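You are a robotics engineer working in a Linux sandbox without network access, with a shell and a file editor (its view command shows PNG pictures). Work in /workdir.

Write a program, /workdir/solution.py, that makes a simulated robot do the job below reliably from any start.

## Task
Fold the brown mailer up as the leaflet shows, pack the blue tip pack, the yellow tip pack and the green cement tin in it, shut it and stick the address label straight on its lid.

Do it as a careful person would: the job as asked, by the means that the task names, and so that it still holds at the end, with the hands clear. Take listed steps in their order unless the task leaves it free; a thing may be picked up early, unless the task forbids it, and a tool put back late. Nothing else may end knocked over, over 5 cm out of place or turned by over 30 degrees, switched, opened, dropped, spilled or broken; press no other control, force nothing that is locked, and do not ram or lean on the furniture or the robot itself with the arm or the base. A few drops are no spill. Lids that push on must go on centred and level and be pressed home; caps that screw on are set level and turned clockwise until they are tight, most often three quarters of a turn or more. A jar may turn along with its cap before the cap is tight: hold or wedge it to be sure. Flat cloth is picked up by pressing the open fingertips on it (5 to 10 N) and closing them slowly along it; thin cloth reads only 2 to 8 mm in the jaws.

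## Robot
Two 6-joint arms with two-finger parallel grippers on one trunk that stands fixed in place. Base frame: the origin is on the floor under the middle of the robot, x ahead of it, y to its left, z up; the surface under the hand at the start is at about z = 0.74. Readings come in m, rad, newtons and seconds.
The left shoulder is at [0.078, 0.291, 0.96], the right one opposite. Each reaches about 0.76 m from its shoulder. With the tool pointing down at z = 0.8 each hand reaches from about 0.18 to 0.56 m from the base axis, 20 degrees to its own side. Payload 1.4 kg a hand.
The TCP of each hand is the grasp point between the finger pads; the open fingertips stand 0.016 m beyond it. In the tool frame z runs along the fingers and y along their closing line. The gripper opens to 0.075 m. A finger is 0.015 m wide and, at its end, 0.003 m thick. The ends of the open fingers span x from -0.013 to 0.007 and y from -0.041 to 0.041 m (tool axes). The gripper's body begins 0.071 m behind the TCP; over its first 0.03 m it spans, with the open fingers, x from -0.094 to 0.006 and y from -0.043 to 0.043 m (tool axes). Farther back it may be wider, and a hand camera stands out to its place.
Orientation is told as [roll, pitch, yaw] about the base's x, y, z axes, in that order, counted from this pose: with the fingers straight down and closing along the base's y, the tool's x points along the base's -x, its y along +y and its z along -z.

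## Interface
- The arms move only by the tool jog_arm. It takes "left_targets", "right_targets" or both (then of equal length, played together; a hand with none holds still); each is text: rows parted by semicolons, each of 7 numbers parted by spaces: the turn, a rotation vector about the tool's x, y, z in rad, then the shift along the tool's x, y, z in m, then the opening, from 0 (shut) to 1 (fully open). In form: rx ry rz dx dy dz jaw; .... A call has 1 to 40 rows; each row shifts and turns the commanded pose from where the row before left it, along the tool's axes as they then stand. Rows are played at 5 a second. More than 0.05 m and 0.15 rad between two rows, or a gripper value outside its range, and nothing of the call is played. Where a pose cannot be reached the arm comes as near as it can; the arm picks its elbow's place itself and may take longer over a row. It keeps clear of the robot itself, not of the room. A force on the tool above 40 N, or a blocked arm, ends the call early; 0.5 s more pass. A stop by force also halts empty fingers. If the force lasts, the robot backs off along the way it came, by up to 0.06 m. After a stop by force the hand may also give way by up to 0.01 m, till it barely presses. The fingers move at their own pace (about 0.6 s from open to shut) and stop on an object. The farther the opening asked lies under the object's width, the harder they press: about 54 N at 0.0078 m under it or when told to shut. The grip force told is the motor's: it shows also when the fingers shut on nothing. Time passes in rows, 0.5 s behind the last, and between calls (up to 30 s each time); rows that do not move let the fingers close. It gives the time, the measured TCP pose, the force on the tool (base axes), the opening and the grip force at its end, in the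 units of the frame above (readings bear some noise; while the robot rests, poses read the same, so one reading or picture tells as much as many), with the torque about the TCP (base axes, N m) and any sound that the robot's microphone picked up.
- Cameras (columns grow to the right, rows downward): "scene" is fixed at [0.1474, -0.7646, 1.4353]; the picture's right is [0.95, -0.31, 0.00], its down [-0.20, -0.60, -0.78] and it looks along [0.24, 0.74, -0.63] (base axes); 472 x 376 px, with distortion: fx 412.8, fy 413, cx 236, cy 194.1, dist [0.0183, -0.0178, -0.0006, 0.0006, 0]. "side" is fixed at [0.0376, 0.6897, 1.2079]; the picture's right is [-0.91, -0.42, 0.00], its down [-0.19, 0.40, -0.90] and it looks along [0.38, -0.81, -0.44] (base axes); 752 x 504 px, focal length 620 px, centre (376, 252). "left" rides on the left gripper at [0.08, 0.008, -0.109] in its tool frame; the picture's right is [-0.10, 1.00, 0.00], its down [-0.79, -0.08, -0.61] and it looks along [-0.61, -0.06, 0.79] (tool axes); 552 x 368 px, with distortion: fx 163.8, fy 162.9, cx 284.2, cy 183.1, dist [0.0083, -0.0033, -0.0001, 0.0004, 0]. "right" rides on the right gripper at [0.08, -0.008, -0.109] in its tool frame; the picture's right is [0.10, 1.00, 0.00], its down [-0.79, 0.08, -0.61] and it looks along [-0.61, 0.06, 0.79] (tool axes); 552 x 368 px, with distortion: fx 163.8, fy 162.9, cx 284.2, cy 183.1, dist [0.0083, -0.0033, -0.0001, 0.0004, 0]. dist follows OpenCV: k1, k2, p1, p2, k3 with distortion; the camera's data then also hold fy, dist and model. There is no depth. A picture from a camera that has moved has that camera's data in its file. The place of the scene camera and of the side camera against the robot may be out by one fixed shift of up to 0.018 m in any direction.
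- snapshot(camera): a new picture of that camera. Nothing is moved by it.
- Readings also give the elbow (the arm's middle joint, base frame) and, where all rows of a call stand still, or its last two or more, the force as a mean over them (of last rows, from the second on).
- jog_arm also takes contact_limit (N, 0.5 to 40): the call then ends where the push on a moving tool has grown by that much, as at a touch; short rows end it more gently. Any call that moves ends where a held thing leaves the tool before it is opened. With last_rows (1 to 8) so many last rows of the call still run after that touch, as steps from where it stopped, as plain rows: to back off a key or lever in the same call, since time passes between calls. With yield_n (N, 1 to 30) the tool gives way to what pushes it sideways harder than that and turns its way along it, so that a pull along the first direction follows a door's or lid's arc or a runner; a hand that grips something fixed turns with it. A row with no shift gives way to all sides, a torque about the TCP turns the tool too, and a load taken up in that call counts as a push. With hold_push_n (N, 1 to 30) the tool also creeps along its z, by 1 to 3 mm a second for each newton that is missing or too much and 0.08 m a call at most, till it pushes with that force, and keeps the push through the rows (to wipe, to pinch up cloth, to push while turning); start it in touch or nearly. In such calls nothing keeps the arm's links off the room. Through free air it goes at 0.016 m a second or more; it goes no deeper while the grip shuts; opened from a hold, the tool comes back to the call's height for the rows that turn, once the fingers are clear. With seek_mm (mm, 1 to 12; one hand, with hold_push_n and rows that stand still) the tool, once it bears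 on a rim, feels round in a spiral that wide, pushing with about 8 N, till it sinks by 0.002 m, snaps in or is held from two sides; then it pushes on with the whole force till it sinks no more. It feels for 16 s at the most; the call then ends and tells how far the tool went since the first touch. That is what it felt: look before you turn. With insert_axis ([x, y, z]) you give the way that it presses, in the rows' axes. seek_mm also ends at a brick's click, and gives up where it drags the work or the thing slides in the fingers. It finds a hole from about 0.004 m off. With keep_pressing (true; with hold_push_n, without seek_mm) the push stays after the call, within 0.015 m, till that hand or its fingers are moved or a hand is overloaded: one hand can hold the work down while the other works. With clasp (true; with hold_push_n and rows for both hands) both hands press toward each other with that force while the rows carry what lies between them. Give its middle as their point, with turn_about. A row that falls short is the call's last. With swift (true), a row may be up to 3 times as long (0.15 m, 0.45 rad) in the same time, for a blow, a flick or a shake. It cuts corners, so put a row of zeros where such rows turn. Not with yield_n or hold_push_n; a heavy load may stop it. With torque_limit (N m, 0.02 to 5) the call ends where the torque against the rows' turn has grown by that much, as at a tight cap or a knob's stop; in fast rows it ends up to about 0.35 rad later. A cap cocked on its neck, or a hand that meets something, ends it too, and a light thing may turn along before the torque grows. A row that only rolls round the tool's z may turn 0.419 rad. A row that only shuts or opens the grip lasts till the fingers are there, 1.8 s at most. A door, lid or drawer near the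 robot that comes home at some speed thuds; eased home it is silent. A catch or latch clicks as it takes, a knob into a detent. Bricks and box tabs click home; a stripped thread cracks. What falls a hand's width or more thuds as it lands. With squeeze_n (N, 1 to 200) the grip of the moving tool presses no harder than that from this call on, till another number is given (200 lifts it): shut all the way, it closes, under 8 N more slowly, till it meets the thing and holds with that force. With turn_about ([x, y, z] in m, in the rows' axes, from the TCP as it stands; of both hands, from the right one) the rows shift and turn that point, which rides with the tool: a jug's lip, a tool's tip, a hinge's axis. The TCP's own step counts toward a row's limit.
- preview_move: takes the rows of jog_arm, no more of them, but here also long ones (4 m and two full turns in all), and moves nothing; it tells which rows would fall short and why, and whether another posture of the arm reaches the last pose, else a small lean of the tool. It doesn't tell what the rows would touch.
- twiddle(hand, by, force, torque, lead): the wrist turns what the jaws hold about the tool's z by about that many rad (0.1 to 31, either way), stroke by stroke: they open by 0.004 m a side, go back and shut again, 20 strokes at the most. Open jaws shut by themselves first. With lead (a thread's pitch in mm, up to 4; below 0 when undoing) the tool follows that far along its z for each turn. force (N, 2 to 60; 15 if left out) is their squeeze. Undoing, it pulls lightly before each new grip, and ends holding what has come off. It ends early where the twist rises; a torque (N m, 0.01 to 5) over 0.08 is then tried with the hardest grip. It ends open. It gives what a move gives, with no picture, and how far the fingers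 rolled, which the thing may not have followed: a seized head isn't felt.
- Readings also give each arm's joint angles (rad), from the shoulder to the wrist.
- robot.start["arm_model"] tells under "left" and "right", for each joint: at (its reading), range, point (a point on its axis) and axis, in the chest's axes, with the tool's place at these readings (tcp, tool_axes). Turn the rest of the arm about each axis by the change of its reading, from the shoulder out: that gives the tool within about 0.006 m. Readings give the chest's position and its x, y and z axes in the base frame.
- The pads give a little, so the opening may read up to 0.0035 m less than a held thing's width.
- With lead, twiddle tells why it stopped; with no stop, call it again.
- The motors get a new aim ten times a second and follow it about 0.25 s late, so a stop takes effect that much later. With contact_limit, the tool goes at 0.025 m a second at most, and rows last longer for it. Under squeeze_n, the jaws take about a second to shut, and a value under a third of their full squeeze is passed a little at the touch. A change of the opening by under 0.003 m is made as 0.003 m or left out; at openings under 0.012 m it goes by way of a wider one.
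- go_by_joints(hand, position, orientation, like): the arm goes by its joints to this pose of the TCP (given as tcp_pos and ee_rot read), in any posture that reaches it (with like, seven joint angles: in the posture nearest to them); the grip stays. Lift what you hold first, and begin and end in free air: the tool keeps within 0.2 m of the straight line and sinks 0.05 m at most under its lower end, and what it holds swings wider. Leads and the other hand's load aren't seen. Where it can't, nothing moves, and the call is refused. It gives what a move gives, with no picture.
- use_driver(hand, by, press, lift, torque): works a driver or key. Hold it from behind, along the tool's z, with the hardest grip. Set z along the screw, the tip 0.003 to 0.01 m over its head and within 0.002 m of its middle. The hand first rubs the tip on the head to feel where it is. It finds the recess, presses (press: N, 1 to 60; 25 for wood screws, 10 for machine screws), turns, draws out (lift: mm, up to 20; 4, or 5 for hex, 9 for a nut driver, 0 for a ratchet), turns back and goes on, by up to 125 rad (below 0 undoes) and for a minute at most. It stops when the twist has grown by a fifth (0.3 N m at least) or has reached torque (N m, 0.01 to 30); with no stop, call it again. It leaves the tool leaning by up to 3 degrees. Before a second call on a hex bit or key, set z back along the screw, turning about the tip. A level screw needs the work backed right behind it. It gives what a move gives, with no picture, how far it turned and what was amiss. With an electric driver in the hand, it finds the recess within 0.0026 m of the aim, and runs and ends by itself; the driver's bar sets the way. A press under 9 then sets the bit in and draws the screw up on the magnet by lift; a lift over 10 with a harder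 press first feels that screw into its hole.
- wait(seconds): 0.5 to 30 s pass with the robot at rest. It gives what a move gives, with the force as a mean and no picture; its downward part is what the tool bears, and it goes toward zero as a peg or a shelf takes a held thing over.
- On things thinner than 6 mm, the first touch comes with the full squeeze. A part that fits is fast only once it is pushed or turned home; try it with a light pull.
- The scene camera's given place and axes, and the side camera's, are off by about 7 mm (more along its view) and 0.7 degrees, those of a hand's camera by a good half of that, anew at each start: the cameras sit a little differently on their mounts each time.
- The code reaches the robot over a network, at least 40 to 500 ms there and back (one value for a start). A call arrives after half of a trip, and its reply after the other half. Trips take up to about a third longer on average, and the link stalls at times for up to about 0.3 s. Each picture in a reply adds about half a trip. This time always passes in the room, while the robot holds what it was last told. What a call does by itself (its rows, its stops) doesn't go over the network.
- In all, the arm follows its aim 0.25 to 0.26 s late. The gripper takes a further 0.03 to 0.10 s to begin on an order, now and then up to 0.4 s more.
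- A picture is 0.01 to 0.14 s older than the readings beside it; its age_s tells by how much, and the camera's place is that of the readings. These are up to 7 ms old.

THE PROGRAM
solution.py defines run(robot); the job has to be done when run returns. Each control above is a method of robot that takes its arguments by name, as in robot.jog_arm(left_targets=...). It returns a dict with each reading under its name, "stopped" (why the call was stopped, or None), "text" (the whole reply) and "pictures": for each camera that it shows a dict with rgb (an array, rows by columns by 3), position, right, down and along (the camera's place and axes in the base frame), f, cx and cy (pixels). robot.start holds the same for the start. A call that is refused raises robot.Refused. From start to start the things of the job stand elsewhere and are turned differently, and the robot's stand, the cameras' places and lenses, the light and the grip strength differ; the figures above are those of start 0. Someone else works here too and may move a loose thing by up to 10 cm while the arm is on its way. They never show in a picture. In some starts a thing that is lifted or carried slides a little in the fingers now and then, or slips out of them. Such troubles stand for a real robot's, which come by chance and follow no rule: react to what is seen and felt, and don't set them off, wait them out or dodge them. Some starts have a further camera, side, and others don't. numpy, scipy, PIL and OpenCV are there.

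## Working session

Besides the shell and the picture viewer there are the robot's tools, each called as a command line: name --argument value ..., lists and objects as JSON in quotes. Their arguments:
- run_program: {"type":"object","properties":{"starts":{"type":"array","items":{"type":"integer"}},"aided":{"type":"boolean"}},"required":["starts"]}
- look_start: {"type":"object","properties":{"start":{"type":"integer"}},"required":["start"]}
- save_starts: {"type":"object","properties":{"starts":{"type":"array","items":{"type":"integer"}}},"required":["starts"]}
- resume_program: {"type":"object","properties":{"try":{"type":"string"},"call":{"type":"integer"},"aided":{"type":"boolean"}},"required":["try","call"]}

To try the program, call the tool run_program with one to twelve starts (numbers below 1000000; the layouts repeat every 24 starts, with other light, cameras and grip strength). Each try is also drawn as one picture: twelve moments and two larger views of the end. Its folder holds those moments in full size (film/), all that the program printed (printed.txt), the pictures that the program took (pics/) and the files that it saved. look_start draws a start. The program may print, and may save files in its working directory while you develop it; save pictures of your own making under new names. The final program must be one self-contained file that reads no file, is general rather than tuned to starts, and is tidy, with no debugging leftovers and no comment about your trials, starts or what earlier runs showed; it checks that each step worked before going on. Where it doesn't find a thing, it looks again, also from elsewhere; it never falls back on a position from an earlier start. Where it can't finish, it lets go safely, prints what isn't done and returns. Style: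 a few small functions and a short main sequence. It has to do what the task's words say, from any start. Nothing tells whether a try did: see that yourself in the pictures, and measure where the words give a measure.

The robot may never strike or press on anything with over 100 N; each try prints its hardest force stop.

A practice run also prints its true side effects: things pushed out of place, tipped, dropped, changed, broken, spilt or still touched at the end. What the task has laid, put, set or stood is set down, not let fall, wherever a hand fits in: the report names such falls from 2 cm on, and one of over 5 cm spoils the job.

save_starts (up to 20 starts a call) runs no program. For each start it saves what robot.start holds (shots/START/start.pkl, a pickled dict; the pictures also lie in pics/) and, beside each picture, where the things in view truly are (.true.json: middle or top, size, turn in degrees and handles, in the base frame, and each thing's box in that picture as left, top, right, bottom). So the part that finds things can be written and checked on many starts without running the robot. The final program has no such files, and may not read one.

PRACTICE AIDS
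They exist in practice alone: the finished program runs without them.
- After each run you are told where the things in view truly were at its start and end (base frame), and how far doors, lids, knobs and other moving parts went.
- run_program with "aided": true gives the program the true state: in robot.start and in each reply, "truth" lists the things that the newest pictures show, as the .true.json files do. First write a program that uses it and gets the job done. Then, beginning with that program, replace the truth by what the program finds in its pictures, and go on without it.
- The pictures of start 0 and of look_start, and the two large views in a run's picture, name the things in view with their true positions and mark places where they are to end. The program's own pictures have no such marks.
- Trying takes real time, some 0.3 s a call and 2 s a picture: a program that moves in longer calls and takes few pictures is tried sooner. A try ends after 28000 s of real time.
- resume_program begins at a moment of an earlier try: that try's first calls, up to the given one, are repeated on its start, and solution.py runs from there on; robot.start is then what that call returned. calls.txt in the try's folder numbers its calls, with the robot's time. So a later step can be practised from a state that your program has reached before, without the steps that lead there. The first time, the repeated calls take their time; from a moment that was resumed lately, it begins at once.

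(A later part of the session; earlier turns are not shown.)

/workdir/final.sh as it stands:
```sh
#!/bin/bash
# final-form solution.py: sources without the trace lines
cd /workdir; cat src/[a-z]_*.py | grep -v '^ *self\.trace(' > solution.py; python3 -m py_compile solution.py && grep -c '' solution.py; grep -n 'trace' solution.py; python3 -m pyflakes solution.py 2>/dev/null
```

```bash
cd /workdir && sed -n 185,220p src/e_move.py; grep -n "def start_side" -A45 src/h_fold.py; grep -n "== 9" -A16 runs/162_start180/log.txt | cut -c1-200; sed -n 312,324p runs/167_start180/calls.txt | cut -c1-260
```

```text
        slipped = re.search(r'row (\d+).*left the tool', trouble)
        if slipped and not self.loads:
            told, wanted = self.command, dict(self.wanted)
            self.command = {hand: self.measured(hand) for hand in HANDS}
            for hand in set(HANDS) - set(ways):
                self.send({hand: [told[hand]]}, limits)
            for hand in ways:
                self.anchor(hand)
            self.wanted = wanted
            return {hand: way[int(slipped[1]):] for hand, way in ways.items()}
        if trouble:
            self.resume(*HANDS)
            raise Failed(f'a move was cut short: {trouble}')
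        self.command.update({hand: way[:41][-1] for hand, way in ways.items()})
        return {hand: way[41:] for hand, way in ways.items() if count > 41}

    def follow(self, hand, at, marks, limit=10, steer=.5):
        """Tracks the aims at(mark) of a fold, and learns on the way how hard the card resists."""
        ahead = lambda m: unit(at(m + .5).p - at(m - .5).p)
        along, across = 0, NONE
        for before, mark in zip(marks, marks[1:]):
            self.move(**{hand: [at(m).but(force=at(m).force + along * ahead(m) + across) for m in ((before + mark) / 2, mark)]},
                      brace=True)
            extra = self.felt(hand).force - at(mark).force
            self.trace('step', hand, mark)
            if norm(extra) > limit:
                raise Failed('the card is jammed')
            along = extra @ ahead(mark)
            across = steer * (extra - along * ahead(mark))

    # ---- finding room for the hands

    def margins(self, hand, q, jaws, states, touch=()):
        """For readings [..., step, joint]: the margins to joint ends, table, stand, card and other things."""
        R, t = self.pose
        centres, radii = self.arms[hand].balls(q, jaws)
182:    def start_side(self, hand):
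183-        """Raises an inner wall, pushes it upright, pinches it and lifts the outer wall by it."""
184-        def lifted(pad, a, upright=90):
185-            hinge = crease(top, {outer: a})[0]
186-            return pad(upright, 90 - upright, .018, CARD).on(TIP).by(hinge - PANELS[top].hinge, jaw=0)
187-        out, (outer, top, inner) = SIDES[hand] * U, flap(hand + ' outer')
188-        self.settle()
189-        if self.angles[outer] > 20:
190-            return
191-        if self.angles[top] + self.angles[inner] < 9:
192-            self.pry(hand, top, [(0, 0), (.1, .025), (.1, -.025)], MIDDLE, 55)
193-        start, pads = self.angles[outer] + self.angles[top] + self.angles[inner], pads_along(top, {}, [(0, 0)], 3)
194-        ways = [(cost + (25 - lean) / 60, pad, partial(sweeping, pad, lean=lean)) for (cost, pad), lean in product(pads, (25, 17, 10))]
195-        options = [(cost, [at(start).by(out * BEHIND), lifted(pad, 0), lifted(pad, 88)]) for cost, pad, at in ways]
196-        states = [{}, {top: 90, inner: 0}, {outer: 88, top: 2, inner: 0}]
197-        pad, at = ways[self.team(hand, options, states, flap(outer), MIDDLE, 3 * out)][1:]
198-        self.get_behind(hand, at, start, out)
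199-        self.follow(hand, at, steps(start, 88, 16))
200-        self.move(**{hand: [lifted(pad, 5).but(jaw=.015), lifted(pad, 5)]}, step=.01, squeeze=200, brace=True)
201-        self.grasped(hand)
202-        self.follow(hand, partial(lifted, pad), steps(5, 88, 14))
203-        end = lifted(pad, 50, 70)
204-        self.move(**{hand: [lifted(pad, 70, 80), end, end.but(jaw=.05), end.by(-end.R[:, 2] * .04, jaw=.05)]}, brace=True)
205-        self.angles.update({top: 4, inner: 19})
206-        self.check(outer, 39, 20)
207-
208-    def raise_back(self, hand, angle):
209-        """Pinches a standing back ear, takes the back wall over from the other hand and swings it up to an angle.
210-        The ear may turn a little in the pinch, so the hand looks and makes up for that."""
211-        def at(tilt, splay, a):
212-            grip = Aim([s * .095, .034, .036], leaning(90 - start + tilt))
213-            return swung(grip.turned([s * .095, .0563, 0], s * Z, np.interp(a - start, [0, 25], [ajar, splay])), 'back', 90, a, 6)
214-        s, ear, start = SIDES[hand], hand + ' back ear', self.angles['back']
215-        ajar = max((90 - self.angles[ear]) / 2, 81 - self.angles[ear])
216-        ways, marks = list(product(range(-15, 31, 5), (0, 8, 16, 22))), np.linspace(start, angle, 8)
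217-        options = [((tilt + 2 * splay) / 200, [at(tilt, splay, a) for a in marks]) for tilt, splay in ways]
218-        way = ways[self.pick(hand, options, [{'back': a} for a in marks], [ear, 'back'])]
219-        self.pinch(hand, at(*way, start))
220-        if self.keeper:
221-            self.let_go(self.keeper, back=.04, up=.03)
222-            clear = [(2 * d, [self.aim(self.keeper).by(-V * d)]) for d in (.002, .015, .03, .045)]
223-            self.move(**{self.keeper: clear[self.pick(self.keeper, clear, [{'back': angle + 4}], [])][1]})
224-        self.keeper = hand
225-        self.move(**{hand: [at(*way, a) for a in steps(start, angle, 4)]})
226-        self.trace('swung', hand)
227-        self.angles.update({'back': angle, ear: 90 - way[1] * .8})
178:== 9 start_side right call 417 t 719.8
179-  pair 14 128 0.94 [26 101 44 23] 0.50 [24 171 17 161] [63]
180-  look 421 l q0.97 n91 [397 -97] -89.3 err[2 0] -0.2 lfe77(81)
181-  look 424 r q0.95 n114 [398 -98] -89.6 err[3 -1] -0.4 lfe77(81)
182-  floor 425 r [255 -27 -2] d[0 -2 -2] F[0 0 -2] w45.0 
183-  seated 426 r [250 -25 -3] d[0 0 -1] F[-7 0 -9] w45.6 
184-  pried 427 r [216 -27 64] d[-2 -2 0] F[-5 0 -4] w45.6 
185-  look 431 lrs q0.97 n360 [397 -98] -89.4 err[2 -1] -0.2 lfe77(81) ri16(18)
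186-  pair 18 215 0.49 [30 66 36 56] 0.52 [24 169 18 160] [46]
187-  look 433 r q0.86 n151 [398 -97] -89.3 err[3 -1] -0.2 lfe77(81)
188-  follow 88 r [178 1 68] d[3 1 0] F[-2 0 -1] w30.3 
189-  pinch 440 r [174 5 72] d[3 0 0] F[0 0 0] w2.1 
190-  follow 88 r [103 4 132] d[2 -1 -7] F[-1 -6 7] w2.1 
191-  look 450 lrs q0.98 n378 [397 -97] -89.7 err[3 -1] 0.4 lfe77(81) ro39(39) rt4(-1)
192-== 10 start_side left call 450 t 776.1
193-  pair 7 179 0.44 [26 121 55 30] 0.44 [26 164 12 104] [42]
194-  look 454 r q0.87 n68 [394 -97] -89.6 err[0 -1] 0.5 lfe77(81)
312 556.3 s jog_arm
313 557.5 s jog_arm
314 558.6 s jog_arm
315 559.8 s jog_arm
316 562.0 s jog_arm
317 563.2 s jog_arm
318 564.3 s jog_arm
319 565.6 s jog_arm
320 566.8 s jog_arm
321 568.0 s jog_arm
322 570.0 s jog_arm
323 572.6 s jog_arm
324 574.8 s jog_arm
```

```bash
cd /workdir && ./final.sh && mkdir -p bak/168 && cp -r src bak/168/ && cp solution.py bak/168/final_solution.py && grep -n -i "truth\|open(\|debug\|TODO\|start [0-9]\|layout" solution.py | head; tail -60 solution.py
```

```text
2280

    def inspect(self):
        """Presses the lid home once more, and sees that it stays down and that the label is on it and straight."""
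        def outline(place):
            return [Block(Z * LID, 0, SIZES[LABEL]).moved(*place).corners() @ R.T + t]
        self.press_home()
        self.park('left')
        self.look('left', *self.fixed)
        views = [self.view(name) for name in ('left', *self.fixed)]
        if self.overlap(views, lid=81, tuck=98) > self.overlap(views) + 3:
            raise Failed('the lid has sprung open')
        self.watch('left', np.array([LABEL_AT, 0, LID]), Z)
        self.look('left', *self.fixed)
        views, (R, t), place = [self.view('left')], self.pose, [LABEL_AT, 0, 0]
        for width in .006, .003, .0015:
            place, score = matched(LABEL, views, outline, place, [1, 1, 1000], width)
        if score < 100 or abs(place[2]) > 6:
            raise Failed('the label is not straight on the lid')


# ---------------------------------------------------------------- the job

def fold_up(bot):
    bot.persist(bot.calibrate)
    bot.persist(bot.survey)
    bot.persist(bot.lay_out)
    bot.persist(bot.stand_front, 'front', 'right front ear', tries=9)
    for hand in 'right', 'left':
        bot.persist(partial(bot.turn_front_ear, hand), hand + ' front ear')
    for hand in 'left', 'right':
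        bot.persist(partial(bot.stand_back_ear, hand), hand + ' back ear')
    for hand in 'right', 'left':
        bot.persist(partial(bot.start_side, hand), hand + ' outer', hand + ' inner')
    bot.persist(partial(bot.lay_out, 8))
    bot.persist(bot.close_first_side, 'back', 'front', *flap('left outer'))
    bot.persist(bot.close_last_side, *flap('right outer'))


def shut(bot):
    bot.persist(bot.bend_right_wing, 'right wing')
    bot.persist(bot.shut_lid, 'lid', 'tuck', 'left wing')


def label(bot):
    bot.persist(bot.present_lid)
    bot.persist(bot.stick_label)
    bot.persist(bot.press_label)
    bot.persist(bot.inspect, tries=3)


def run(robot):
    bot = Labeller(robot)
    job = [('fold the mailer', fold_up), ('pack it', Packer.pack_all), ('shut it', shut), ('label it', label)]
    try:
        while job:
            job[0][1](bot)
            job.pop(0)
    except (Failed, robot.Refused) as trouble:
        print(f'Not done, as {trouble}:', ', '.join(name for name, _ in job))
    bot.put_back()
```

run_program --starts '[204,205,206,207,208,209,210,211,212,213,214,215]'

```text
start 204: the program ran to its end; ended at 421 s after 218 calls; force stops 0; side effects: none; picture: runs/168_start204/film.png
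truly, at the start (base frame, m): brown mailer middle [0.434, -0.084, 0.741], turned -81.0 degrees; blue tip pack middle [0.406, 0.234, 0.749], turned 107.0 degrees; brown mailer inside top [0.438, -0.083, 0.743], turned -81.0 degrees; yellow tip pack middle [0.589, 0.239, 0.749], turned 104.0 degrees; green cement tin middle [0.497, 0.234, 0.748], turned -135.0 degrees; address label middle [0.57, -0.384, 0.815], turned -115.0 degrees; brown mailer front wall middle [0.342, -0.098, 0.741], turned to -0.0 degrees (shut 90.0, open 0.0); brown mailer right front ear middle [0.362, -0.217, 0.741], turned to -0.0 degrees (shut 90.0, open 0.0); brown mailer right outer wall middle [0.455, -0.217, 0.741], turned to -0.0 degrees (shut 90.0, open 0.0); brown mailer left front ear middle [0.324, 0.021, 0.741], turned to -0.0 degrees (shut 90.0, open 0.0); brown mailer right wall top middle [0.461, -0.256, 0.741], turned to 0.0 degrees (shut 90.0, open 0.0); brown mailer right inner wall middle [0.467, -0.295, 0.741], turned to 0.0 degrees (shut 90.0, open 0.0); brown mailer left outer wall middle [0.412, 0.05, 0.741], turned to -0.0 degrees (shut 90.0, open 0.0); brown mailer back wall middle [0.526, -0.069, 0.741], turned to -0.0 degrees (shut 90.0, open 0.0); brown mailer right back ear middle [0.543, -0.188, 0.741], turned to 0.0 degrees (shut 90.0, open 0.0); brown mailer left wall top middle [0.406, 0.089, 0.741], turned to 0.0 degrees (shut 90.0, open 0.0)
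truly, at the end (base frame, m): brown mailer middle [0.419, -0.077, 0.742], turned -79.0 degrees; blue tip pack middle [0.406, 0.234, 0.749], turned 107.0 degrees; brown mailer inside top [0.423, -0.076, 0.743], turned -79.0 degrees; yellow tip pack middle [0.589, 0.239, 0.749], turned 104.0 degrees; green cement tin middle [0.497, 0.234, 0.748], turned -135.0 degrees; address label middle [0.57, -0.384, 0.815], turned -115.0 degrees; brown mailer right front ear middle [0.374, -0.209, 0.774], turned to -3.8 degrees (shut 90.0, open 0.0); brown mailer right inner wall middle [0.462, -0.287, 0.742], turned to -0.0 degrees (shut 90.0, open 0.0); brown mailer right wall top middle [0.454, -0.248, 0.742], turned to 0.0 degrees (shut 90.0, open 0.0); brown mailer right outer wall middle [0.446, -0.209, 0.741], turned to -0.0 degrees (shut 90.0, open 0.0); brown mailer left inner wall middle [0.377, 0.133, 0.742], turned to -0.0 degrees (shut 90.0, open 0.0); brown mailer front wall middle [0.351, -0.091, 0.775], turned to 68.6 degrees (shut 90.0, open 0.0); brown mailer left wall top middle [0.385, 0.094, 0.742], turned to 0.2 degrees (shut 90.0, open 0.0); brown mailer left front ear middle [0.327, 0.027, 0.774], turned to -1.0 degrees (shut 90.0, open 0.0); brown mailer left outer wall middle [0.393, 0.055, 0.741], turned to -0.0 degrees (shut 90.0, open 0.0); brown mailer right back ear middle [0.533, -0.177, 0.742], turned to 0.0 degrees (shut 90.0, open 0.0)
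truly, parts that move: brown mailer front wall turns from 90 (shut) to 0 (open) degrees: -0 at the start, -0 to 137.9 on the way, 68.6 at the end; brown mailer right front ear turns from 90 (shut) to 0 (open) degrees: -0 at the start, -6.4 to 58.2 on the way, -3.8 at the end; brown mailer right outer wall turns from 90 (shut) to 0 (open) degrees: -0 at the start, -0 to -0 on the way, -0 at the end; brown mailer left front ear turns from 90 (shut) to 0 (open) degrees: -0 at the start, -5.4 to -0 on the way, -1 at the end; brown mailer right wall top turns from 90 (shut) to 0 (open) degrees: 0 at the start, 0 to 0.1 on the way, 0 at the end; brown mailer right inner wall turns from 90 (shut) to 0 (open) degrees: 0 at the start, 0 to 0 on the way, -0 at the end; brown mailer left outer wall turns from 90 (shut) to 0 (open) degrees: -0 at the start, -0 to -0 on the way, -0 at the end; brown mailer back wall turns from 90 (shut) to 0 (open) degrees: -0 at the start, -0 to -0 on the way, -0 at the end
Trying again, as the right hand missed its grip.
Trying again, as the right hand missed its grip.
Trying again, as the right hand missed its grip.
Not done, as the right hand missed its grip: fold the mailer, pack it, shut it, label it

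start 205: the program ran to its end; ended at 1027 s after 587 calls; force stops 0; side effects: none; picture: runs/168_start205/film.png
truly, at the start (base frame, m): brown mailer middle [0.393, -0.047, 0.741], turned -57.0 degrees; blue tip pack middle [0.483, 0.269, 0.749], turned 6.0 degrees; brown mailer inside top [0.396, -0.045, 0.743], turned -57.0 degrees; yellow tip pack middle [0.682, 0.186, 0.749], turned -80.0 degrees; green cement tin middle [0.599, 0.242, 0.748], turned -159.0 degrees; address label middle [0.545, -0.369, 0.815], turned -109.0 degrees; brown mailer front wall middle [0.315, -0.098, 0.741], turned to -0.0 degrees (shut 90.0, open 0.0); brown mailer left inner wall middle [0.276, 0.132, 0.741], turned to 0.0 degrees (shut 90.0, open 0.0); brown mailer left back ear middle [0.404, 0.104, 0.741], turned to 0.0 degrees (shut 90.0, open 0.0); brown mailer left wall top middle [0.297, 0.099, 0.741], turned to 0.0 degrees (shut 90.0, open 0.0); brown mailer right front ear middle [0.382, -0.198, 0.741], turned to -0.0 degrees (shut 90.0, open 0.0); brown mailer left outer wall middle [0.319, 0.066, 0.741], turned to -0.0 degrees (shut 90.0, open 0.0); brown mailer left front ear middle [0.25, 0.004, 0.741], turned to -0.0 degrees (shut 90.0, open 0.0); brown mailer left lid wing middle [0.484, 0.149, 0.741], turned to 0.0 degrees (shut 90.0, open 0.0); brown mailer right outer wall middle [0.467, -0.16, 0.741], turned to -0.0 degrees (shut 90.0, open 0.0); brown mailer right wall top middle [0.489, -0.193, 0.741], turned to 0.0 degrees (shut 90.0, open 0.0)
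truly, at the end (base frame, m): address label middle [0.398, -0.03, 0.815], turned -89.0 degrees; brown mailer right wall top middle [0.398, -0.106, 0.814], turned to 91.9 degrees (shut 90.0, open 0.0); brown mailer left wall top middle [0.396, 0.085, 0.814], turned to 91.9 degrees (shut 90.0, open 0.0); brown mailer right front ear middle [0.366, -0.106, 0.777], turned to 89.5 degrees (shut 90.0, open 0.0); brown mailer right outer wall middle [0.398, -0.109, 0.778], turned to 89.6 degrees (shut 90.0, open 0.0); brown mailer right lid wing middle [0.4, -0.098, 0.785], turned to 89.2 degrees (shut 90.0, open 0.0); brown mailer right inner wall middle [0.398, -0.102, 0.778], turned to 87.5 degrees (shut 90.0, open 0.0); brown mailer left outer wall middle [0.396, 0.088, 0.778], turned to 89.6 degrees (shut 90.0, open 0.0); brown mailer left lid wing middle [0.398, 0.077, 0.785], turned to 89.2 degrees (shut 90.0, open 0.0); brown mailer left inner wall middle [0.396, 0.081, 0.778], turned to 87.6 degrees (shut 90.0, open 0.0); brown mailer lid middle [0.397, -0.011, 0.812], turned to 91.4 degrees (shut 90.0, open 0.0); label feeder middle [0.569, -0.377, 0.777], turned -109.0 degrees; white dye bottle middle [0.335, -0.58, 0.782], turned -90.0 degrees; brown mailer front wall middle [0.34, -0.011, 0.778], turned to 89.4 degrees (shut 90.0, open 0.0); brown mailer tuck flap middle [0.343, -0.011, 0.777], turned to 88.2 degrees (shut 90.0, open 0.0); dauber brush middle [0.445, -0.58, 0.778], turned 90.0 degrees
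truly, parts that move: brown mailer front wall turns from 90 (shut) to 0 (open) degrees: -0 at the start, -0 to 137.7 on the way, 89.4 at the end; brown mailer left inner wall turns from 90 (shut) to 0 (open) degrees: 0 at the start, 0 to 135.6 on the way, 87.6 at the end; brown mailer left back ear turns from 90 (shut) to 0 (open) degrees: 0 at the start, 0 to 172 on the way, 89.5 at the end; brown mailer left wall top turns from 90 (shut) to 0 (open) degrees: 0 at the start, -1.5 to 94.8 on the way, 91.9 at the end; brown mailer right front ear turns from 90 (shut) to 0 (open) degrees: -0 at the start, -5.8 to 156.7 on the way, 89.5 at the end; brown mailer left outer wall turns from 90 (shut) to 0 (open) degrees: -0 at the start, -0 to 90.5 on the way, 89.6 at the end; brown mailer left front ear turns from 90 (shut) to 0 (open) degrees: -0 at the start, -4.9 to 157.2 on the way, 89.5 at the end; brown mailer left lid wing turns from 90 (shut) to 0 (open) degrees: 0 at the start, 0 to 169.5 on the way, 89.2 at the end

start 206: the program ran to its end; ended at 1097 s after 603 calls; force stops 0; side effects: none; picture: runs/168_start206/film.png
truly, at the start (base frame, m): brown mailer middle [0.392, 0.033, 0.741], turned -65.0 degrees; blue tip pack middle [0.456, 0.353, 0.749], turned 115.0 degrees; brown mailer inside top [0.396, 0.035, 0.743], turned -65.0 degrees; yellow tip pack middle [0.653, 0.332, 0.749], turned -21.0 degrees; green cement tin middle [0.76, 0.339, 0.748], turned -170.0 degrees; address label middle [0.599, -0.198, 0.815], turned -81.0 degrees; brown mailer left inner wall middle [0.303, 0.228, 0.741], turned to 0.0 degrees (shut 90.0, open 0.0); brown mailer left wall top middle [0.319, 0.192, 0.741], turned to 0.0 degrees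 (shut 90.0, open 0.0); brown mailer front wall middle [0.308, -0.005, 0.741], turned to -0.0 degrees (shut 90.0, open 0.0); brown mailer left outer wall middle [0.336, 0.156, 0.741], turned to -0.0 degrees (shut 90.0, open 0.0); brown mailer right front ear middle [0.359, -0.114, 0.741], turned to -0.0 degrees (shut 90.0, open 0.0); brown mailer left back ear middle [0.425, 0.181, 0.741], turned to 0.0 degrees (shut 90.0, open 0.0); brown mailer left front ear middle [0.259, 0.105, 0.741], turned to -0.0 degrees (shut 90.0, open 0.0); brown mailer right outer wall middle [0.448, -0.089, 0.741], turned to -0.0 degrees (shut 90.0, open 0.0); brown mailer left lid wing middle [0.512, 0.214, 0.741], turned to 0.0 degrees (shut 90.0, open 0.0); brown mailer right wall top middle [0.465, -0.126, 0.741], turned to 0.0 degrees (shut 90.0, open 0.0)
truly, at the end (base frame, m): address label middle [0.395, -0.027, 0.815], turned -89.0 degrees; brown mailer right wall top middle [0.399, -0.101, 0.814], turned to 91.7 degrees (shut 90.0, open 0.0); brown mailer left wall top middle [0.396, 0.089, 0.815], turned to 89.8 degrees (shut 90.0, open 0.0); white dye bottle middle [0.385, -0.48, 0.782], turned -90.0 degrees; brown mailer right front ear middle [0.367, -0.101, 0.777], turned to 89.5 degrees (shut 90.0, open 0.0); brown mailer right outer wall middle [0.399, -0.104, 0.778], turned to 89.6 degrees (shut 90.0, open 0.0); brown mailer right lid wing middle [0.401, -0.093, 0.785], turned to 89.2 degrees (shut 90.0, open 0.0); brown mailer right inner wall middle [0.399, -0.097, 0.778], turned to 87.7 degrees (shut 90.0, open 0.0); brown mailer left outer wall middle [0.396, 0.093, 0.778], turned to 89.6 degrees (shut 90.0, open 0.0); brown mailer left inner wall middle [0.397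, 0.085, 0.779], turned to 89.6 degrees (shut 90.0, open 0.0); dauber brush middle [0.495, -0.48, 0.778], turned 90.0 degrees; brown mailer lid middle [0.398, -0.006, 0.812], turned to 91.4 degrees (shut 90.0, open 0.0); brown mailer front wall middle [0.341, -0.007, 0.778], turned to 89.4 degrees (shut 90.0, open 0.0); brown mailer tuck flap middle [0.344, -0.007, 0.777], turned to 88.2 degrees (shut 90.0, open 0.0); brown polish tin middle [0.385, -0.57, 0.757], turned 90.0 degrees; brown mailer back wall middle [0.454, -0.005, 0.778], turned to 91.0 degrees (shut 90.0, open 0.0)
truly, parts that move: brown mailer left inner wall turns from 90 (shut) to 0 (open) degrees: 0 at the start, 0 to 137 on the way, 89.6 at the end; brown mailer left wall top turns from 90 (shut) to 0 (open) degrees: 0 at the start, -1.6 to 94.9 on the way, 89.8 at the end; brown mailer front wall turns from 90 (shut) to 0 (open) degrees: -0 at the start, -0 to 138 on the way, 89.4 at the end; brown mailer left outer wall turns from 90 (shut) to 0 (open) degrees: -0 at the start, -0 to 90.4 on the way, 89.6 at the end; brown mailer right front ear turns from 90 (shut) to 0 (open) degrees: -0 at the start, -6.4 to 155.9 on the way, 89.5 at the end; brown mailer left back ear turns from 90 (shut) to 0 (open) degrees: 0 at the start, 0 to 172 on the way, 89.5 at the end; brown mailer left front ear turns from 90 (shut) to 0 (open) degrees: -0 at the start, -5.5 to 156.2 on the way, 89.5 at the end; brown mailer right outer wall turns from 90 (shut) to 0 (open) degrees: -0 at the start, -0 to 90.4 on the way, 89.6 at the end

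start 207: the program ran to its end; ended at 1078 s after 673 calls; force stops 1, the hardest at 101 N; side effects: none; picture: runs/168_start207/film.png
truly, at the start (base frame, m): brown mailer middle [0.41, -0.036, 0.741], turned -73.0 degrees; blue tip pack middle [0.408, 0.296, 0.749], turned 3.0 degrees; brown mailer inside top [0.414, -0.034, 0.743], turned -73.0 degrees; yellow tip pack middle [0.469, 0.225, 0.749], turned -2.0 degrees; green cement tin middle [0.579, 0.285, 0.748], turned -112.0 degrees; address label middle [0.278, -0.305, 0.815], turned -68.0 degrees; brown mailer left inner wall middle [0.348, 0.169, 0.741], turned to 0.0 degrees (shut 90.0, open 0.0); brown mailer front wall middle [0.321, -0.062, 0.741], turned to 0.0 degrees (shut 90.0, open 0.0); brown mailer left wall top middle [0.359, 0.132, 0.741], turned to 0.0 degrees (shut 90.0, open 0.0); brown mailer left outer wall middle [0.371, 0.094, 0.741], turned to -0.0 degrees (shut 90.0, open 0.0); brown mailer left front ear middle [0.287, 0.053, 0.741], turned to -0.0 degrees (shut 90.0, open 0.0); brown mailer left back ear middle [0.463, 0.106, 0.741], turned to 0.0 degrees (shut 90.0, open 0.0); brown mailer right front ear middle [0.357, -0.177, 0.741], turned to -0.0 degrees (shut 90.0, open 0.0); brown mailer left lid wing middle [0.553, 0.127, 0.741], turned to 0.0 degrees (shut 90.0, open 0.0); brown mailer right outer wall middle [0.449, -0.165, 0.741], turned to -0.0 degrees (shut 90.0, open 0.0); label feeder middle [0.302, -0.296, 0.777], turned -68.0 degrees
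truly, at the end (base frame, m): address label middle [0.45, -0.012, 0.815], turned -48.0 degrees; label feeder middle [0.302, -0.296, 0.777], turned -68.0 degrees; brown mailer left wall top middle [0.375, 0.072, 0.815], turned to 89.8 degrees (shut 90.0, open 0.0); brown mailer left outer wall middle [0.373, 0.074, 0.778], turned to 89.6 degrees (shut 90.0, open 0.0); brown mailer left inner wall middle [0.378, 0.069, 0.779], turned to 89.6 degrees (shut 90.0, open 0.0); brown mailer left front ear middle [0.351, 0.051, 0.777], turned to 89.5 degrees (shut 90.0, open 0.0); brown mailer front wall middle [0.395, -0.037, 0.778], turned to 89.3 degrees (shut 90.0, open 0.0); brown mailer right wall top middle [0.501, -0.071, 0.814], turned to 92.0 degrees (shut 90.0, open 0.0); brown mailer tuck flap middle [0.398, -0.035, 0.777], turned to 88.3 degrees (shut 90.0, open 0.0); white dye bottle middle [0.285, -0.58, 0.782], turned -90.0 degrees; brown mailer right lid wing middle [0.497, -0.064, 0.785], turned to 89.2 degrees (shut 90.0, open 0.0); brown mailer right outer wall middle [0.503, -0.073, 0.778], turned to 89.6 degrees (shut 90.0, open 0.0); dauber brush middle [0.395, -0.58, 0.778], turned 90.0 degrees; brown mailer right inner wall middle [0.498, -0.068, 0.778], turned to 87.4 degrees (shut 90.0, open 0.0); brown mailer lid middle [0.438, 0.001, 0.812], turned to 91.4 degrees (shut 90.0, open 0.0); brown mailer back wall middle [0.48, 0.037, 0.778], turned to 91.0 degrees (shut 90.0, open 0.0)
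truly, parts that move: brown mailer left inner wall turns from 90 (shut) to 0 (open) degrees: 0 at the start, 0 to 136.6 on the way, 89.6 at the end; brown mailer front wall turns from 90 (shut) to 0 (open) degrees: 0 at the start, 0 to 138.6 on the way, 89.3 at the end; brown mailer left wall top turns from 90 (shut) to 0 (open) degrees: 0 at the start, -1.2 to 91.2 on the way, 89.8 at the end; brown mailer left outer wall turns from 90 (shut) to 0 (open) degrees: -0 at the start, -0 to 90.4 on the way, 89.6 at the end; brown mailer left front ear turns from 90 (shut) to 0 (open) degrees: -0 at the start, -6.5 to 156.3 on the way, 89.5 at the end; brown mailer left back ear turns from 90 (shut) to 0 (open) degrees: 0 at the start, 0 to 172 on the way, 89.5 at the end; brown mailer right front ear turns from 90 (shut) to 0 (open) degrees: -0 at the start, -7.5 to 156.2 on the way, 89.5 at the end; brown mailer left lid wing turns from 90 (shut) to 0 (open) degrees: 0 at the start, 0 to 172 on the way, 89.2 at the end
Trying again, as a move was cut short: stopped in row 4 (left hand): the force on the tool passed its limit at 101 N (the readings are from after the stop); the commanded pose is now the measured one.
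Trying again, as the yellow tip pack has moved.

start 208: the program ran to its end; ended at 1382 s after 639 calls; force stops 0; side effects: none; picture: runs/168_start208/film.png
truly, at the start (base frame, m): brown mailer middle [0.345, 0.038, 0.741], turned -104.0 degrees; blue tip pack middle [0.487, 0.39, 0.749], turned 175.0 degrees; brown mailer inside top [0.349, 0.037, 0.743], turned -104.0 degrees; yellow tip pack middle [0.534, 0.247, 0.749], turned 47.0 degrees; green cement tin middle [0.646, 0.288, 0.748], turned 135.0 degrees; address label middle [0.391, -0.274, 0.815], turned -78.0 degrees; brown mailer right front ear middle [0.227, -0.056, 0.741], turned to -0.0 degrees (shut 90.0, open 0.0); brown mailer right outer wall middle [0.312, -0.093, 0.741], turned to -0.0 degrees (shut 90.0, open 0.0); brown mailer left front ear middle [0.286, 0.177, 0.741], turned to -0.0 degrees (shut 90.0, open 0.0); brown mailer left wall top middle [0.388, 0.207, 0.741], turned to 0.0 degrees (shut 90.0, open 0.0); brown mailer right wall top middle [0.302, -0.132, 0.741], turned to 0.0 degrees (shut 90.0, open 0.0); brown mailer left inner wall middle [0.398, 0.245, 0.741], turned to 0.0 degrees (shut 90.0, open 0.0); brown mailer left outer wall middle [0.378, 0.169, 0.741], turned to -0.0 degrees (shut 90.0, open 0.0); brown mailer front wall middle [0.255, 0.061, 0.741], turned to -0.0 degrees (shut 90.0, open 0.0); brown mailer right inner wall middle [0.292, -0.17, 0.741], turned to 0.0 degrees (shut 90.0, open 0.0); brown mailer right back ear middle [0.404, -0.101, 0.741], turned to 0.0 degrees (shut 90.0, open 0.0)
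truly, at the end (base frame, m): brown mailer middle [0.398, -0.007, 0.741], turned -89.0 degrees; address label middle [0.398, -0.027, 0.815], turned -89.0 degrees; label feeder middle [0.417, -0.268, 0.777], turned -78.0 degrees; white dye bottle middle [0.335, -0.48, 0.782], turned -90.0 degrees; brown mailer right wall top middle [0.399, -0.102, 0.814], turned to 91.9 degrees (shut 90.0, open 0.0); brown mailer left wall top middle [0.396, 0.088, 0.815], turned to 89.8 degrees (shut 90.0, open 0.0); brown mailer right front ear middle [0.367, -0.102, 0.777], turned to 89.5 degrees (shut 90.0, open 0.0); brown mailer right outer wall middle [0.399, -0.105, 0.778], turned to 89.6 degrees (shut 90.0, open 0.0); brown mailer right lid wing middle [0.401, -0.094, 0.785], turned to 89.2 degrees (shut 90.0, open 0.0); brown mailer right inner wall middle [0.399, -0.098, 0.778], turned to 87.5 degrees (shut 90.0, open 0.0); brown mailer left outer wall middle [0.396, 0.092, 0.778], turned to 89.6 degrees (shut 90.0, open 0.0); brown mailer left inner wall middle [0.396, 0.085, 0.779], turned to 89.6 degrees (shut 90.0, open 0.0); dauber brush middle [0.445, -0.48, 0.778], turned 90.0 degrees; brown mailer lid middle [0.398, -0.007, 0.812], turned to 91.4 degrees (shut 90.0, open 0.0); brown polish tin middle [0.335, -0.57, 0.757], turned 90.0 degrees; brown mailer front wall middle [0.341, -0.008, 0.778], turned to 89.3 degrees (shut 90.0, open 0.0)
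truly, parts that move: brown mailer right front ear turns from 90 (shut) to 0 (open) degrees: -0 at the start, -6.4 to 156.2 on the way, 89.5 at the end; brown mailer right outer wall turns from 90 (shut) to 0 (open) degrees: -0 at the start, -0 to 90.4 on the way, 89.6 at the end; brown mailer left front ear turns from 90 (shut) to 0 (open) degrees: -0 at the start, -5.4 to 157.1 on the way, 89.5 at the end; brown mailer left wall top turns from 90 (shut) to 0 (open) degrees: 0 at the start, -1.2 to 94.9 on the way, 89.8 at the end; brown mailer right wall top turns from 90 (shut) to 0 (open) degrees: 0 at the start, -1.2 to 94.7 on the way, 91.9 at the end; brown mailer left inner wall turns from 90 (shut) to 0 (open) degrees: 0 at the start, -0.1 to 135.9 on the way, 89.6 at the end; brown mailer left outer wall turns from 90 (shut) to 0 (open) degrees: -0 at the start, -0 to 90.7 on the way, 89.6 at the end; brown mailer front wall turns from 90 (shut) to 0 (open) degrees: -0 at the start, -0 to 138 on the way, 89.3 at the end
Trying again, as a move was cut short: stopped in row 9 (right hand): the arm was blocked (hand on something outside); the commanded pose is now the measured one.
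Trying again, as a move was cut short: out of reach.

start 209: the program ran to its end; ended at 1175 s after 573 calls; force stops 0; side effects: none; picture: runs/168_start209/film.png
truly, at the start (base frame, m): brown mailer middle [0.451, 0.073, 0.741], turned -114.0 degrees; blue tip pack middle [0.385, 0.319, 0.749], turned -45.0 degrees; brown mailer inside top [0.454, 0.071, 0.743], turned -114.0 degrees; yellow tip pack middle [0.746, 0.346, 0.749], turned 0.0 degrees; green cement tin middle [0.69, 0.236, 0.748], turned -110.0 degrees; address label middle [0.535, -0.327, 0.815], turned -97.0 degrees; brown mailer left front ear middle [0.416, 0.22, 0.741], turned to -0.0 degrees (shut 90.0, open 0.0); brown mailer front wall middle [0.366, 0.11, 0.741], turned to -0.0 degrees (shut 90.0, open 0.0); brown mailer left outer wall middle [0.505, 0.196, 0.741], turned to -0.0 degrees (shut 90.0, open 0.0); brown mailer left wall top middle [0.521, 0.233, 0.741], turned to 0.0 degrees (shut 90.0, open 0.0); brown mailer left inner wall middle [0.537, 0.269, 0.741], turned to 0.0 degrees (shut 90.0, open 0.0); brown mailer right front ear middle [0.318, 0.0, 0.741], turned to -0.0 degrees (shut 90.0, open 0.0); brown mailer right inner wall middle [0.364, -0.123, 0.741], turned to 0.0 degrees (shut 90.0, open 0.0); brown mailer right wall top middle [0.38, -0.087, 0.741], turned to 0.0 degrees (shut 90.0, open 0.0); brown mailer right outer wall middle [0.396, -0.051, 0.741], turned to -0.0 degrees (shut 90.0, open 0.0); brown mailer left back ear middle [0.583, 0.146, 0.741], turned to 0.0 degrees (shut 90.0, open 0.0)
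truly, at the end (base frame, m): brown mailer middle [0.39, -0.003, 0.741], turned -89.0 degrees; address label middle [0.387, -0.026, 0.815], turned -89.0 degrees; brown mailer right wall top middle [0.391, -0.098, 0.814], turned to 92.1 degrees (shut 90.0, open 0.0); brown mailer left wall top middle [0.389, 0.092, 0.814], turned to 91.7 degrees (shut 90.0, open 0.0); brown mailer right front ear middle [0.359, -0.099, 0.777], turned to 89.5 degrees (shut 90.0, open 0.0); brown mailer right outer wall middle [0.391, -0.102, 0.778], turned to 89.6 degrees (shut 90.0, open 0.0); brown mailer right lid wing middle [0.392, -0.091, 0.785], turned to 89.2 degrees (shut 90.0, open 0.0); brown mailer left outer wall middle [0.389, 0.095, 0.778], turned to 89.6 degrees (shut 90.0, open 0.0); brown mailer right inner wall middle [0.39, -0.095, 0.778], turned to 87.3 degrees (shut 90.0, open 0.0); brown mailer left inner wall middle [0.389, 0.088, 0.778], turned to 87.7 degrees (shut 90.0, open 0.0); white dye bottle middle [0.435, -0.53, 0.782], turned -90.0 degrees; label feeder middle [0.561, -0.33, 0.777], turned -97.0 degrees; brown mailer lid middle [0.39, -0.003, 0.812], turned to 91.4 degrees (shut 90.0, open 0.0); brown mailer front wall middle [0.333, -0.004, 0.778], turned to 89.4 degrees (shut 90.0, open 0.0); brown mailer tuck flap middle [0.336, -0.004, 0.777], turned to 88.2 degrees (shut 90.0, open 0.0); brown mailer back wall middle [0.445, -0.003, 0.778], turned to 91.0 degrees (shut 90.0, open 0.0)
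truly, parts that move: brown mailer left front ear turns from 90 (shut) to 0 (open) degrees: -0 at the start, -6 to 157.3 on the way, 89.5 at the end; brown mailer front wall turns from 90 (shut) to 0 (open) degrees: -0 at the start, -0 to 138.2 on the way, 89.4 at the end; brown mailer left outer wall turns from 90 (shut) to 0 (open) degrees: -0 at the start, -0 to 90.4 on the way, 89.6 at the end; brown mailer left wall top turns from 90 (shut) to 0 (open) degrees: 0 at the start, -1.4 to 94.9 on the way, 91.7 at the end; brown mailer left inner wall turns from 90 (shut) to 0 (open) degrees: 0 at the start, 0 to 137.7 on the way, 87.7 at the end; brown mailer right front ear turns from 90 (shut) to 0 (open) degrees: -0 at the start, -7.1 to 156.3 on the way, 89.5 at the end; brown mailer right inner wall turns from 90 (shut) to 0 (open) degrees: 0 at the start, 0 to 138.1 on the way, 87.3 at the end; brown mailer right wall top turns from 90 (shut) to 0 (open) degrees: 0 at the start, -3.5 to 94.5 on the way, 92.1 at the end

start 210: the program ran to its end; ended at 1196 s after 615 calls; force stops 0; side effects: none; picture: runs/168_start210/film.png
truly, at the start (base frame, m): brown mailer middle [0.433, 0.021, 0.741], turned -90.0 degrees; blue tip pack middle [0.573, 0.335, 0.749], turned 121.0 degrees; brown mailer inside top [0.437, 0.021, 0.743], turned -90.0 degrees; yellow tip pack middle [0.604, 0.212, 0.749], turned -170.0 degrees; green cement tin middle [0.695, 0.351, 0.748], turned -35.0 degrees; address label middle [0.474, -0.315, 0.815], turned -78.0 degrees; brown mailer right front ear middle [0.341, -0.098, 0.741], turned to -0.0 degrees (shut 90.0, open 0.0); brown mailer right outer wall middle [0.433, -0.114, 0.741], turned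 to -0.0 degrees (shut 90.0, open 0.0); brown mailer right wall top middle [0.432, -0.154, 0.741], turned to 0.0 degrees (shut 90.0, open 0.0); brown mailer front wall middle [0.341, 0.022, 0.741], turned to -0.0 degrees (shut 90.0, open 0.0); brown mailer right inner wall middle [0.432, -0.193, 0.741], turned to 0.0 degrees (shut 90.0, open 0.0); brown mailer left front ear middle [0.342, 0.142, 0.741], turned to -0.0 degrees (shut 90.0, open 0.0); brown mailer right back ear middle [0.524, -0.099, 0.741], turned to 0.0 degrees (shut 90.0, open 0.0); brown mailer left inner wall middle [0.434, 0.235, 0.741], turned to 0.0 degrees (shut 90.0, open 0.0); brown mailer left wall top middle [0.434, 0.196, 0.741], turned to 0.0 degrees (shut 90.0, open 0.0); brown mailer left outer wall middle [0.434, 0.156, 0.741], turned to -0.0 degrees (shut 90.0, open 0.0)
truly, at the end (base frame, m): brown mailer middle [0.438, 0.006, 0.741], turned -47.0 degrees; address label middle [0.45, -0.008, 0.815], turned -47.0 degrees; label feeder middle [0.5, -0.31, 0.777], turned -78.0 degrees; brown mailer left wall top middle [0.373, 0.076, 0.814], turned to 90.6 degrees (shut 90.0, open 0.0); brown mailer left outer wall middle [0.371, 0.078, 0.778], turned to 89.6 degrees (shut 90.0, open 0.0); brown mailer left lid wing middle [0.38, 0.071, 0.785], turned to 89.6 degrees (shut 90.0, open 0.0); brown mailer left inner wall middle [0.376, 0.073, 0.778], turned to 88.8 degrees (shut 90.0, open 0.0); white dye bottle middle [0.385, -0.53, 0.782], turned -90.0 degrees; brown mailer front wall middle [0.396, -0.033, 0.778], turned to 89.3 degrees (shut 90.0, open 0.0); brown mailer tuck flap middle [0.398, -0.031, 0.777], turned to 88.2 degrees (shut 90.0, open 0.0); brown mailer right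 wall top middle [0.503, -0.064, 0.814], turned to 91.9 degrees (shut 90.0, open 0.0); brown mailer lid middle [0.438, 0.006, 0.812], turned to 91.4 degrees (shut 90.0, open 0.0); brown mailer right lid wing middle [0.499, -0.057, 0.785], turned to 89.2 degrees (shut 90.0, open 0.0); brown mailer right outer wall middle [0.505, -0.066, 0.778], turned to 89.6 degrees (shut 90.0, open 0.0); brown mailer right inner wall middle [0.5, -0.061, 0.778], turned to 87.6 degrees (shut 90.0, open 0.0); dauber brush middle [0.495, -0.53, 0.778], turned 90.0 degrees
truly, parts that move: brown mailer right front ear turns from 90 (shut) to 0 (open) degrees: -0 at the start, -5.9 to 156.3 on the way, 89.5 at the end; brown mailer right outer wall turns from 90 (shut) to 0 (open) degrees: -0 at the start, -0 to 90.4 on the way, 89.6 at the end; brown mailer right wall top turns from 90 (shut) to 0 (open) degrees: 0 at the start, -1.3 to 94.9 on the way, 91.9 at the end; brown mailer front wall turns from 90 (shut) to 0 (open) degrees: -0 at the start, -0 to 137.7 on the way, 89.3 at the end; brown mailer right inner wall turns from 90 (shut) to 0 (open) degrees: 0 at the start, 0 to 135.1 on the way, 87.6 at the end; brown mailer left front ear turns from 90 (shut) to 0 (open) degrees: -0 at the start, -5 to 156.4 on the way, 89.5 at the end; brown mailer right back ear turns from 90 (shut) to 0 (open) degrees: 0 at the start, 0 to 172 on the way, 89.5 at the end; brown mailer left inner wall turns from 90 (shut) to 0 (open) degrees: 0 at the start, 0 to 138.6 on the way, 88.8 at the end

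start 211: the program ran to its end; ended at 1249 s after 732 calls; force stops 0; side effects: none; picture: runs/168_start211/film.png
truly, at the start (base frame, m): brown mailer middle [0.344, -0.01, 0.741], turned -103.0 degrees; blue tip pack middle [0.51, 0.196, 0.749], turned 97.0 degrees; brown mailer inside top [0.348, -0.011, 0.743], turned -103.0 degrees; yellow tip pack middle [0.639, 0.159, 0.749], turned -172.0 degrees; green cement tin middle [0.629, 0.245, 0.748], turned -64.0 degrees; address label middle [0.517, -0.43, 0.815], turned -83.0 degrees; brown mailer right outer wall middle [0.314, -0.142, 0.741], turned to -0.0 degrees (shut 90.0, open 0.0); brown mailer right front ear middle [0.228, -0.107, 0.741], turned to -0.0 degrees (shut 90.0, open 0.0); brown mailer right wall top middle [0.305, -0.181, 0.741], turned to 0.0 degrees (shut 90.0, open 0.0); brown mailer right back ear middle [0.407, -0.148, 0.741], turned to 0.0 degrees (shut 90.0, open 0.0); brown mailer front wall middle [0.254, 0.011, 0.741], turned to -0.0 degrees (shut 90.0, open 0.0); brown mailer back wall middle [0.435, -0.031, 0.741], turned to -0.0 degrees (shut 90.0, open 0.0); brown mailer right inner wall middle [0.296, -0.219, 0.741], turned to 0.0 degrees (shut 90.0, open 0.0); brown mailer right lid wing middle [0.498, -0.163, 0.741], turned to 0.0 degrees (shut 90.0, open 0.0); brown mailer lid middle [0.524, -0.052, 0.741], turned to -0.0 degrees (shut 90.0, open 0.0); brown mailer left outer wall middle [0.375, 0.121, 0.741], turned to -0.0 degrees (shut 90.0, open 0.0)
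truly, at the end (base frame, m): brown mailer middle [0.435, -0.002, 0.741], turned -53.0 degrees; address label middle [0.448, -0.02, 0.815], turned -54.0 degrees; brown mailer left wall top middle [0.378, 0.075, 0.815], turned to 89.3 degrees (shut 90.0, open 0.0); brown mailer left outer wall middle [0.376, 0.078, 0.778], turned to 89.6 degrees (shut 90.0, open 0.0); brown mailer left lid wing middle [0.384, 0.07, 0.785], turned to 89.2 degrees (shut 90.0, open 0.0); brown mailer left inner wall middle [0.38, 0.072, 0.779], turned to 90.1 degrees (shut 90.0, open 0.0); brown mailer left front ear middle [0.353, 0.056, 0.777], turned to 89.5 degrees (shut 90.0, open 0.0); brown mailer right front ear middle [0.466, -0.097, 0.777], turned to 89.5 degrees (shut 90.0, open 0.0); brown mailer right wall top middle [0.491, -0.078, 0.814], turned to 91.5 degrees (shut 90.0, open 0.0); label feeder middle [0.543, -0.427, 0.777], turned -83.0 degrees; brown mailer front wall middle [0.389, -0.035, 0.778], turned to 89.3 degrees (shut 90.0, open 0.0); brown mailer tuck flap middle [0.391, -0.034, 0.777], turned to 88.3 degrees (shut 90.0, open 0.0); brown mailer right lid wing middle [0.488, -0.071, 0.785], turned to 89.2 degrees (shut 90.0, open 0.0); brown mailer right outer wall middle [0.493, -0.081, 0.778], turned to 89.6 degrees (shut 90.0, open 0.0); brown mailer right inner wall middle [0.489, -0.075, 0.778], turned to 87.9 degrees (shut 90.0, open 0.0); brown mailer lid middle [0.435, -0.001, 0.812], turned to 91.4 degrees (shut 90.0, open 0.0)
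truly, parts that move: brown mailer right outer wall turns from 90 (shut) to 0 (open) degrees: -0 at the start, -0 to 90.5 on the way, 89.6 at the end; brown mailer right front ear turns from 90 (shut) to 0 (open) degrees: -0 at the start, -9.2 to 156.5 on the way, 89.5 at the end; brown mailer right wall top turns from 90 (shut) to 0 (open) degrees: 0 at the start, -3.6 to 94.7 on the way, 91.5 at the end; brown mailer right back ear turns from 90 (shut) to 0 (open) degrees: 0 at the start, 0 to 172 on the way, 89.5 at the end; brown mailer front wall turns from 90 (shut) to 0 (open) degrees: -0 at the start, -0 to 139.3 on the way, 89.3 at the end; brown mailer back wall turns from 90 (shut) to 0 (open) degrees: -0 at the start, -0.1 to 91.1 on the way, 91 at the end; brown mailer right inner wall turns from 90 (shut) to 0 (open) degrees: 0 at the start, 0 to 139.5 on the way, 87.9 at the end; brown mailer right lid wing turns from 90 (shut) to 0 (open) degrees: 0 at the start, 0 to 170.3 on the way, 89.2 at the end
Trying again, as the right hand missed its grip.
Trying again, as a move was cut short: stopped in row 1 (left hand): the held thing left the tool; the commanded pose is now the measured one.

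start 212: the program ran to its end; ended at 996 s after 605 calls; force stops 0; side effects: none; picture: runs/168_start212/film.png
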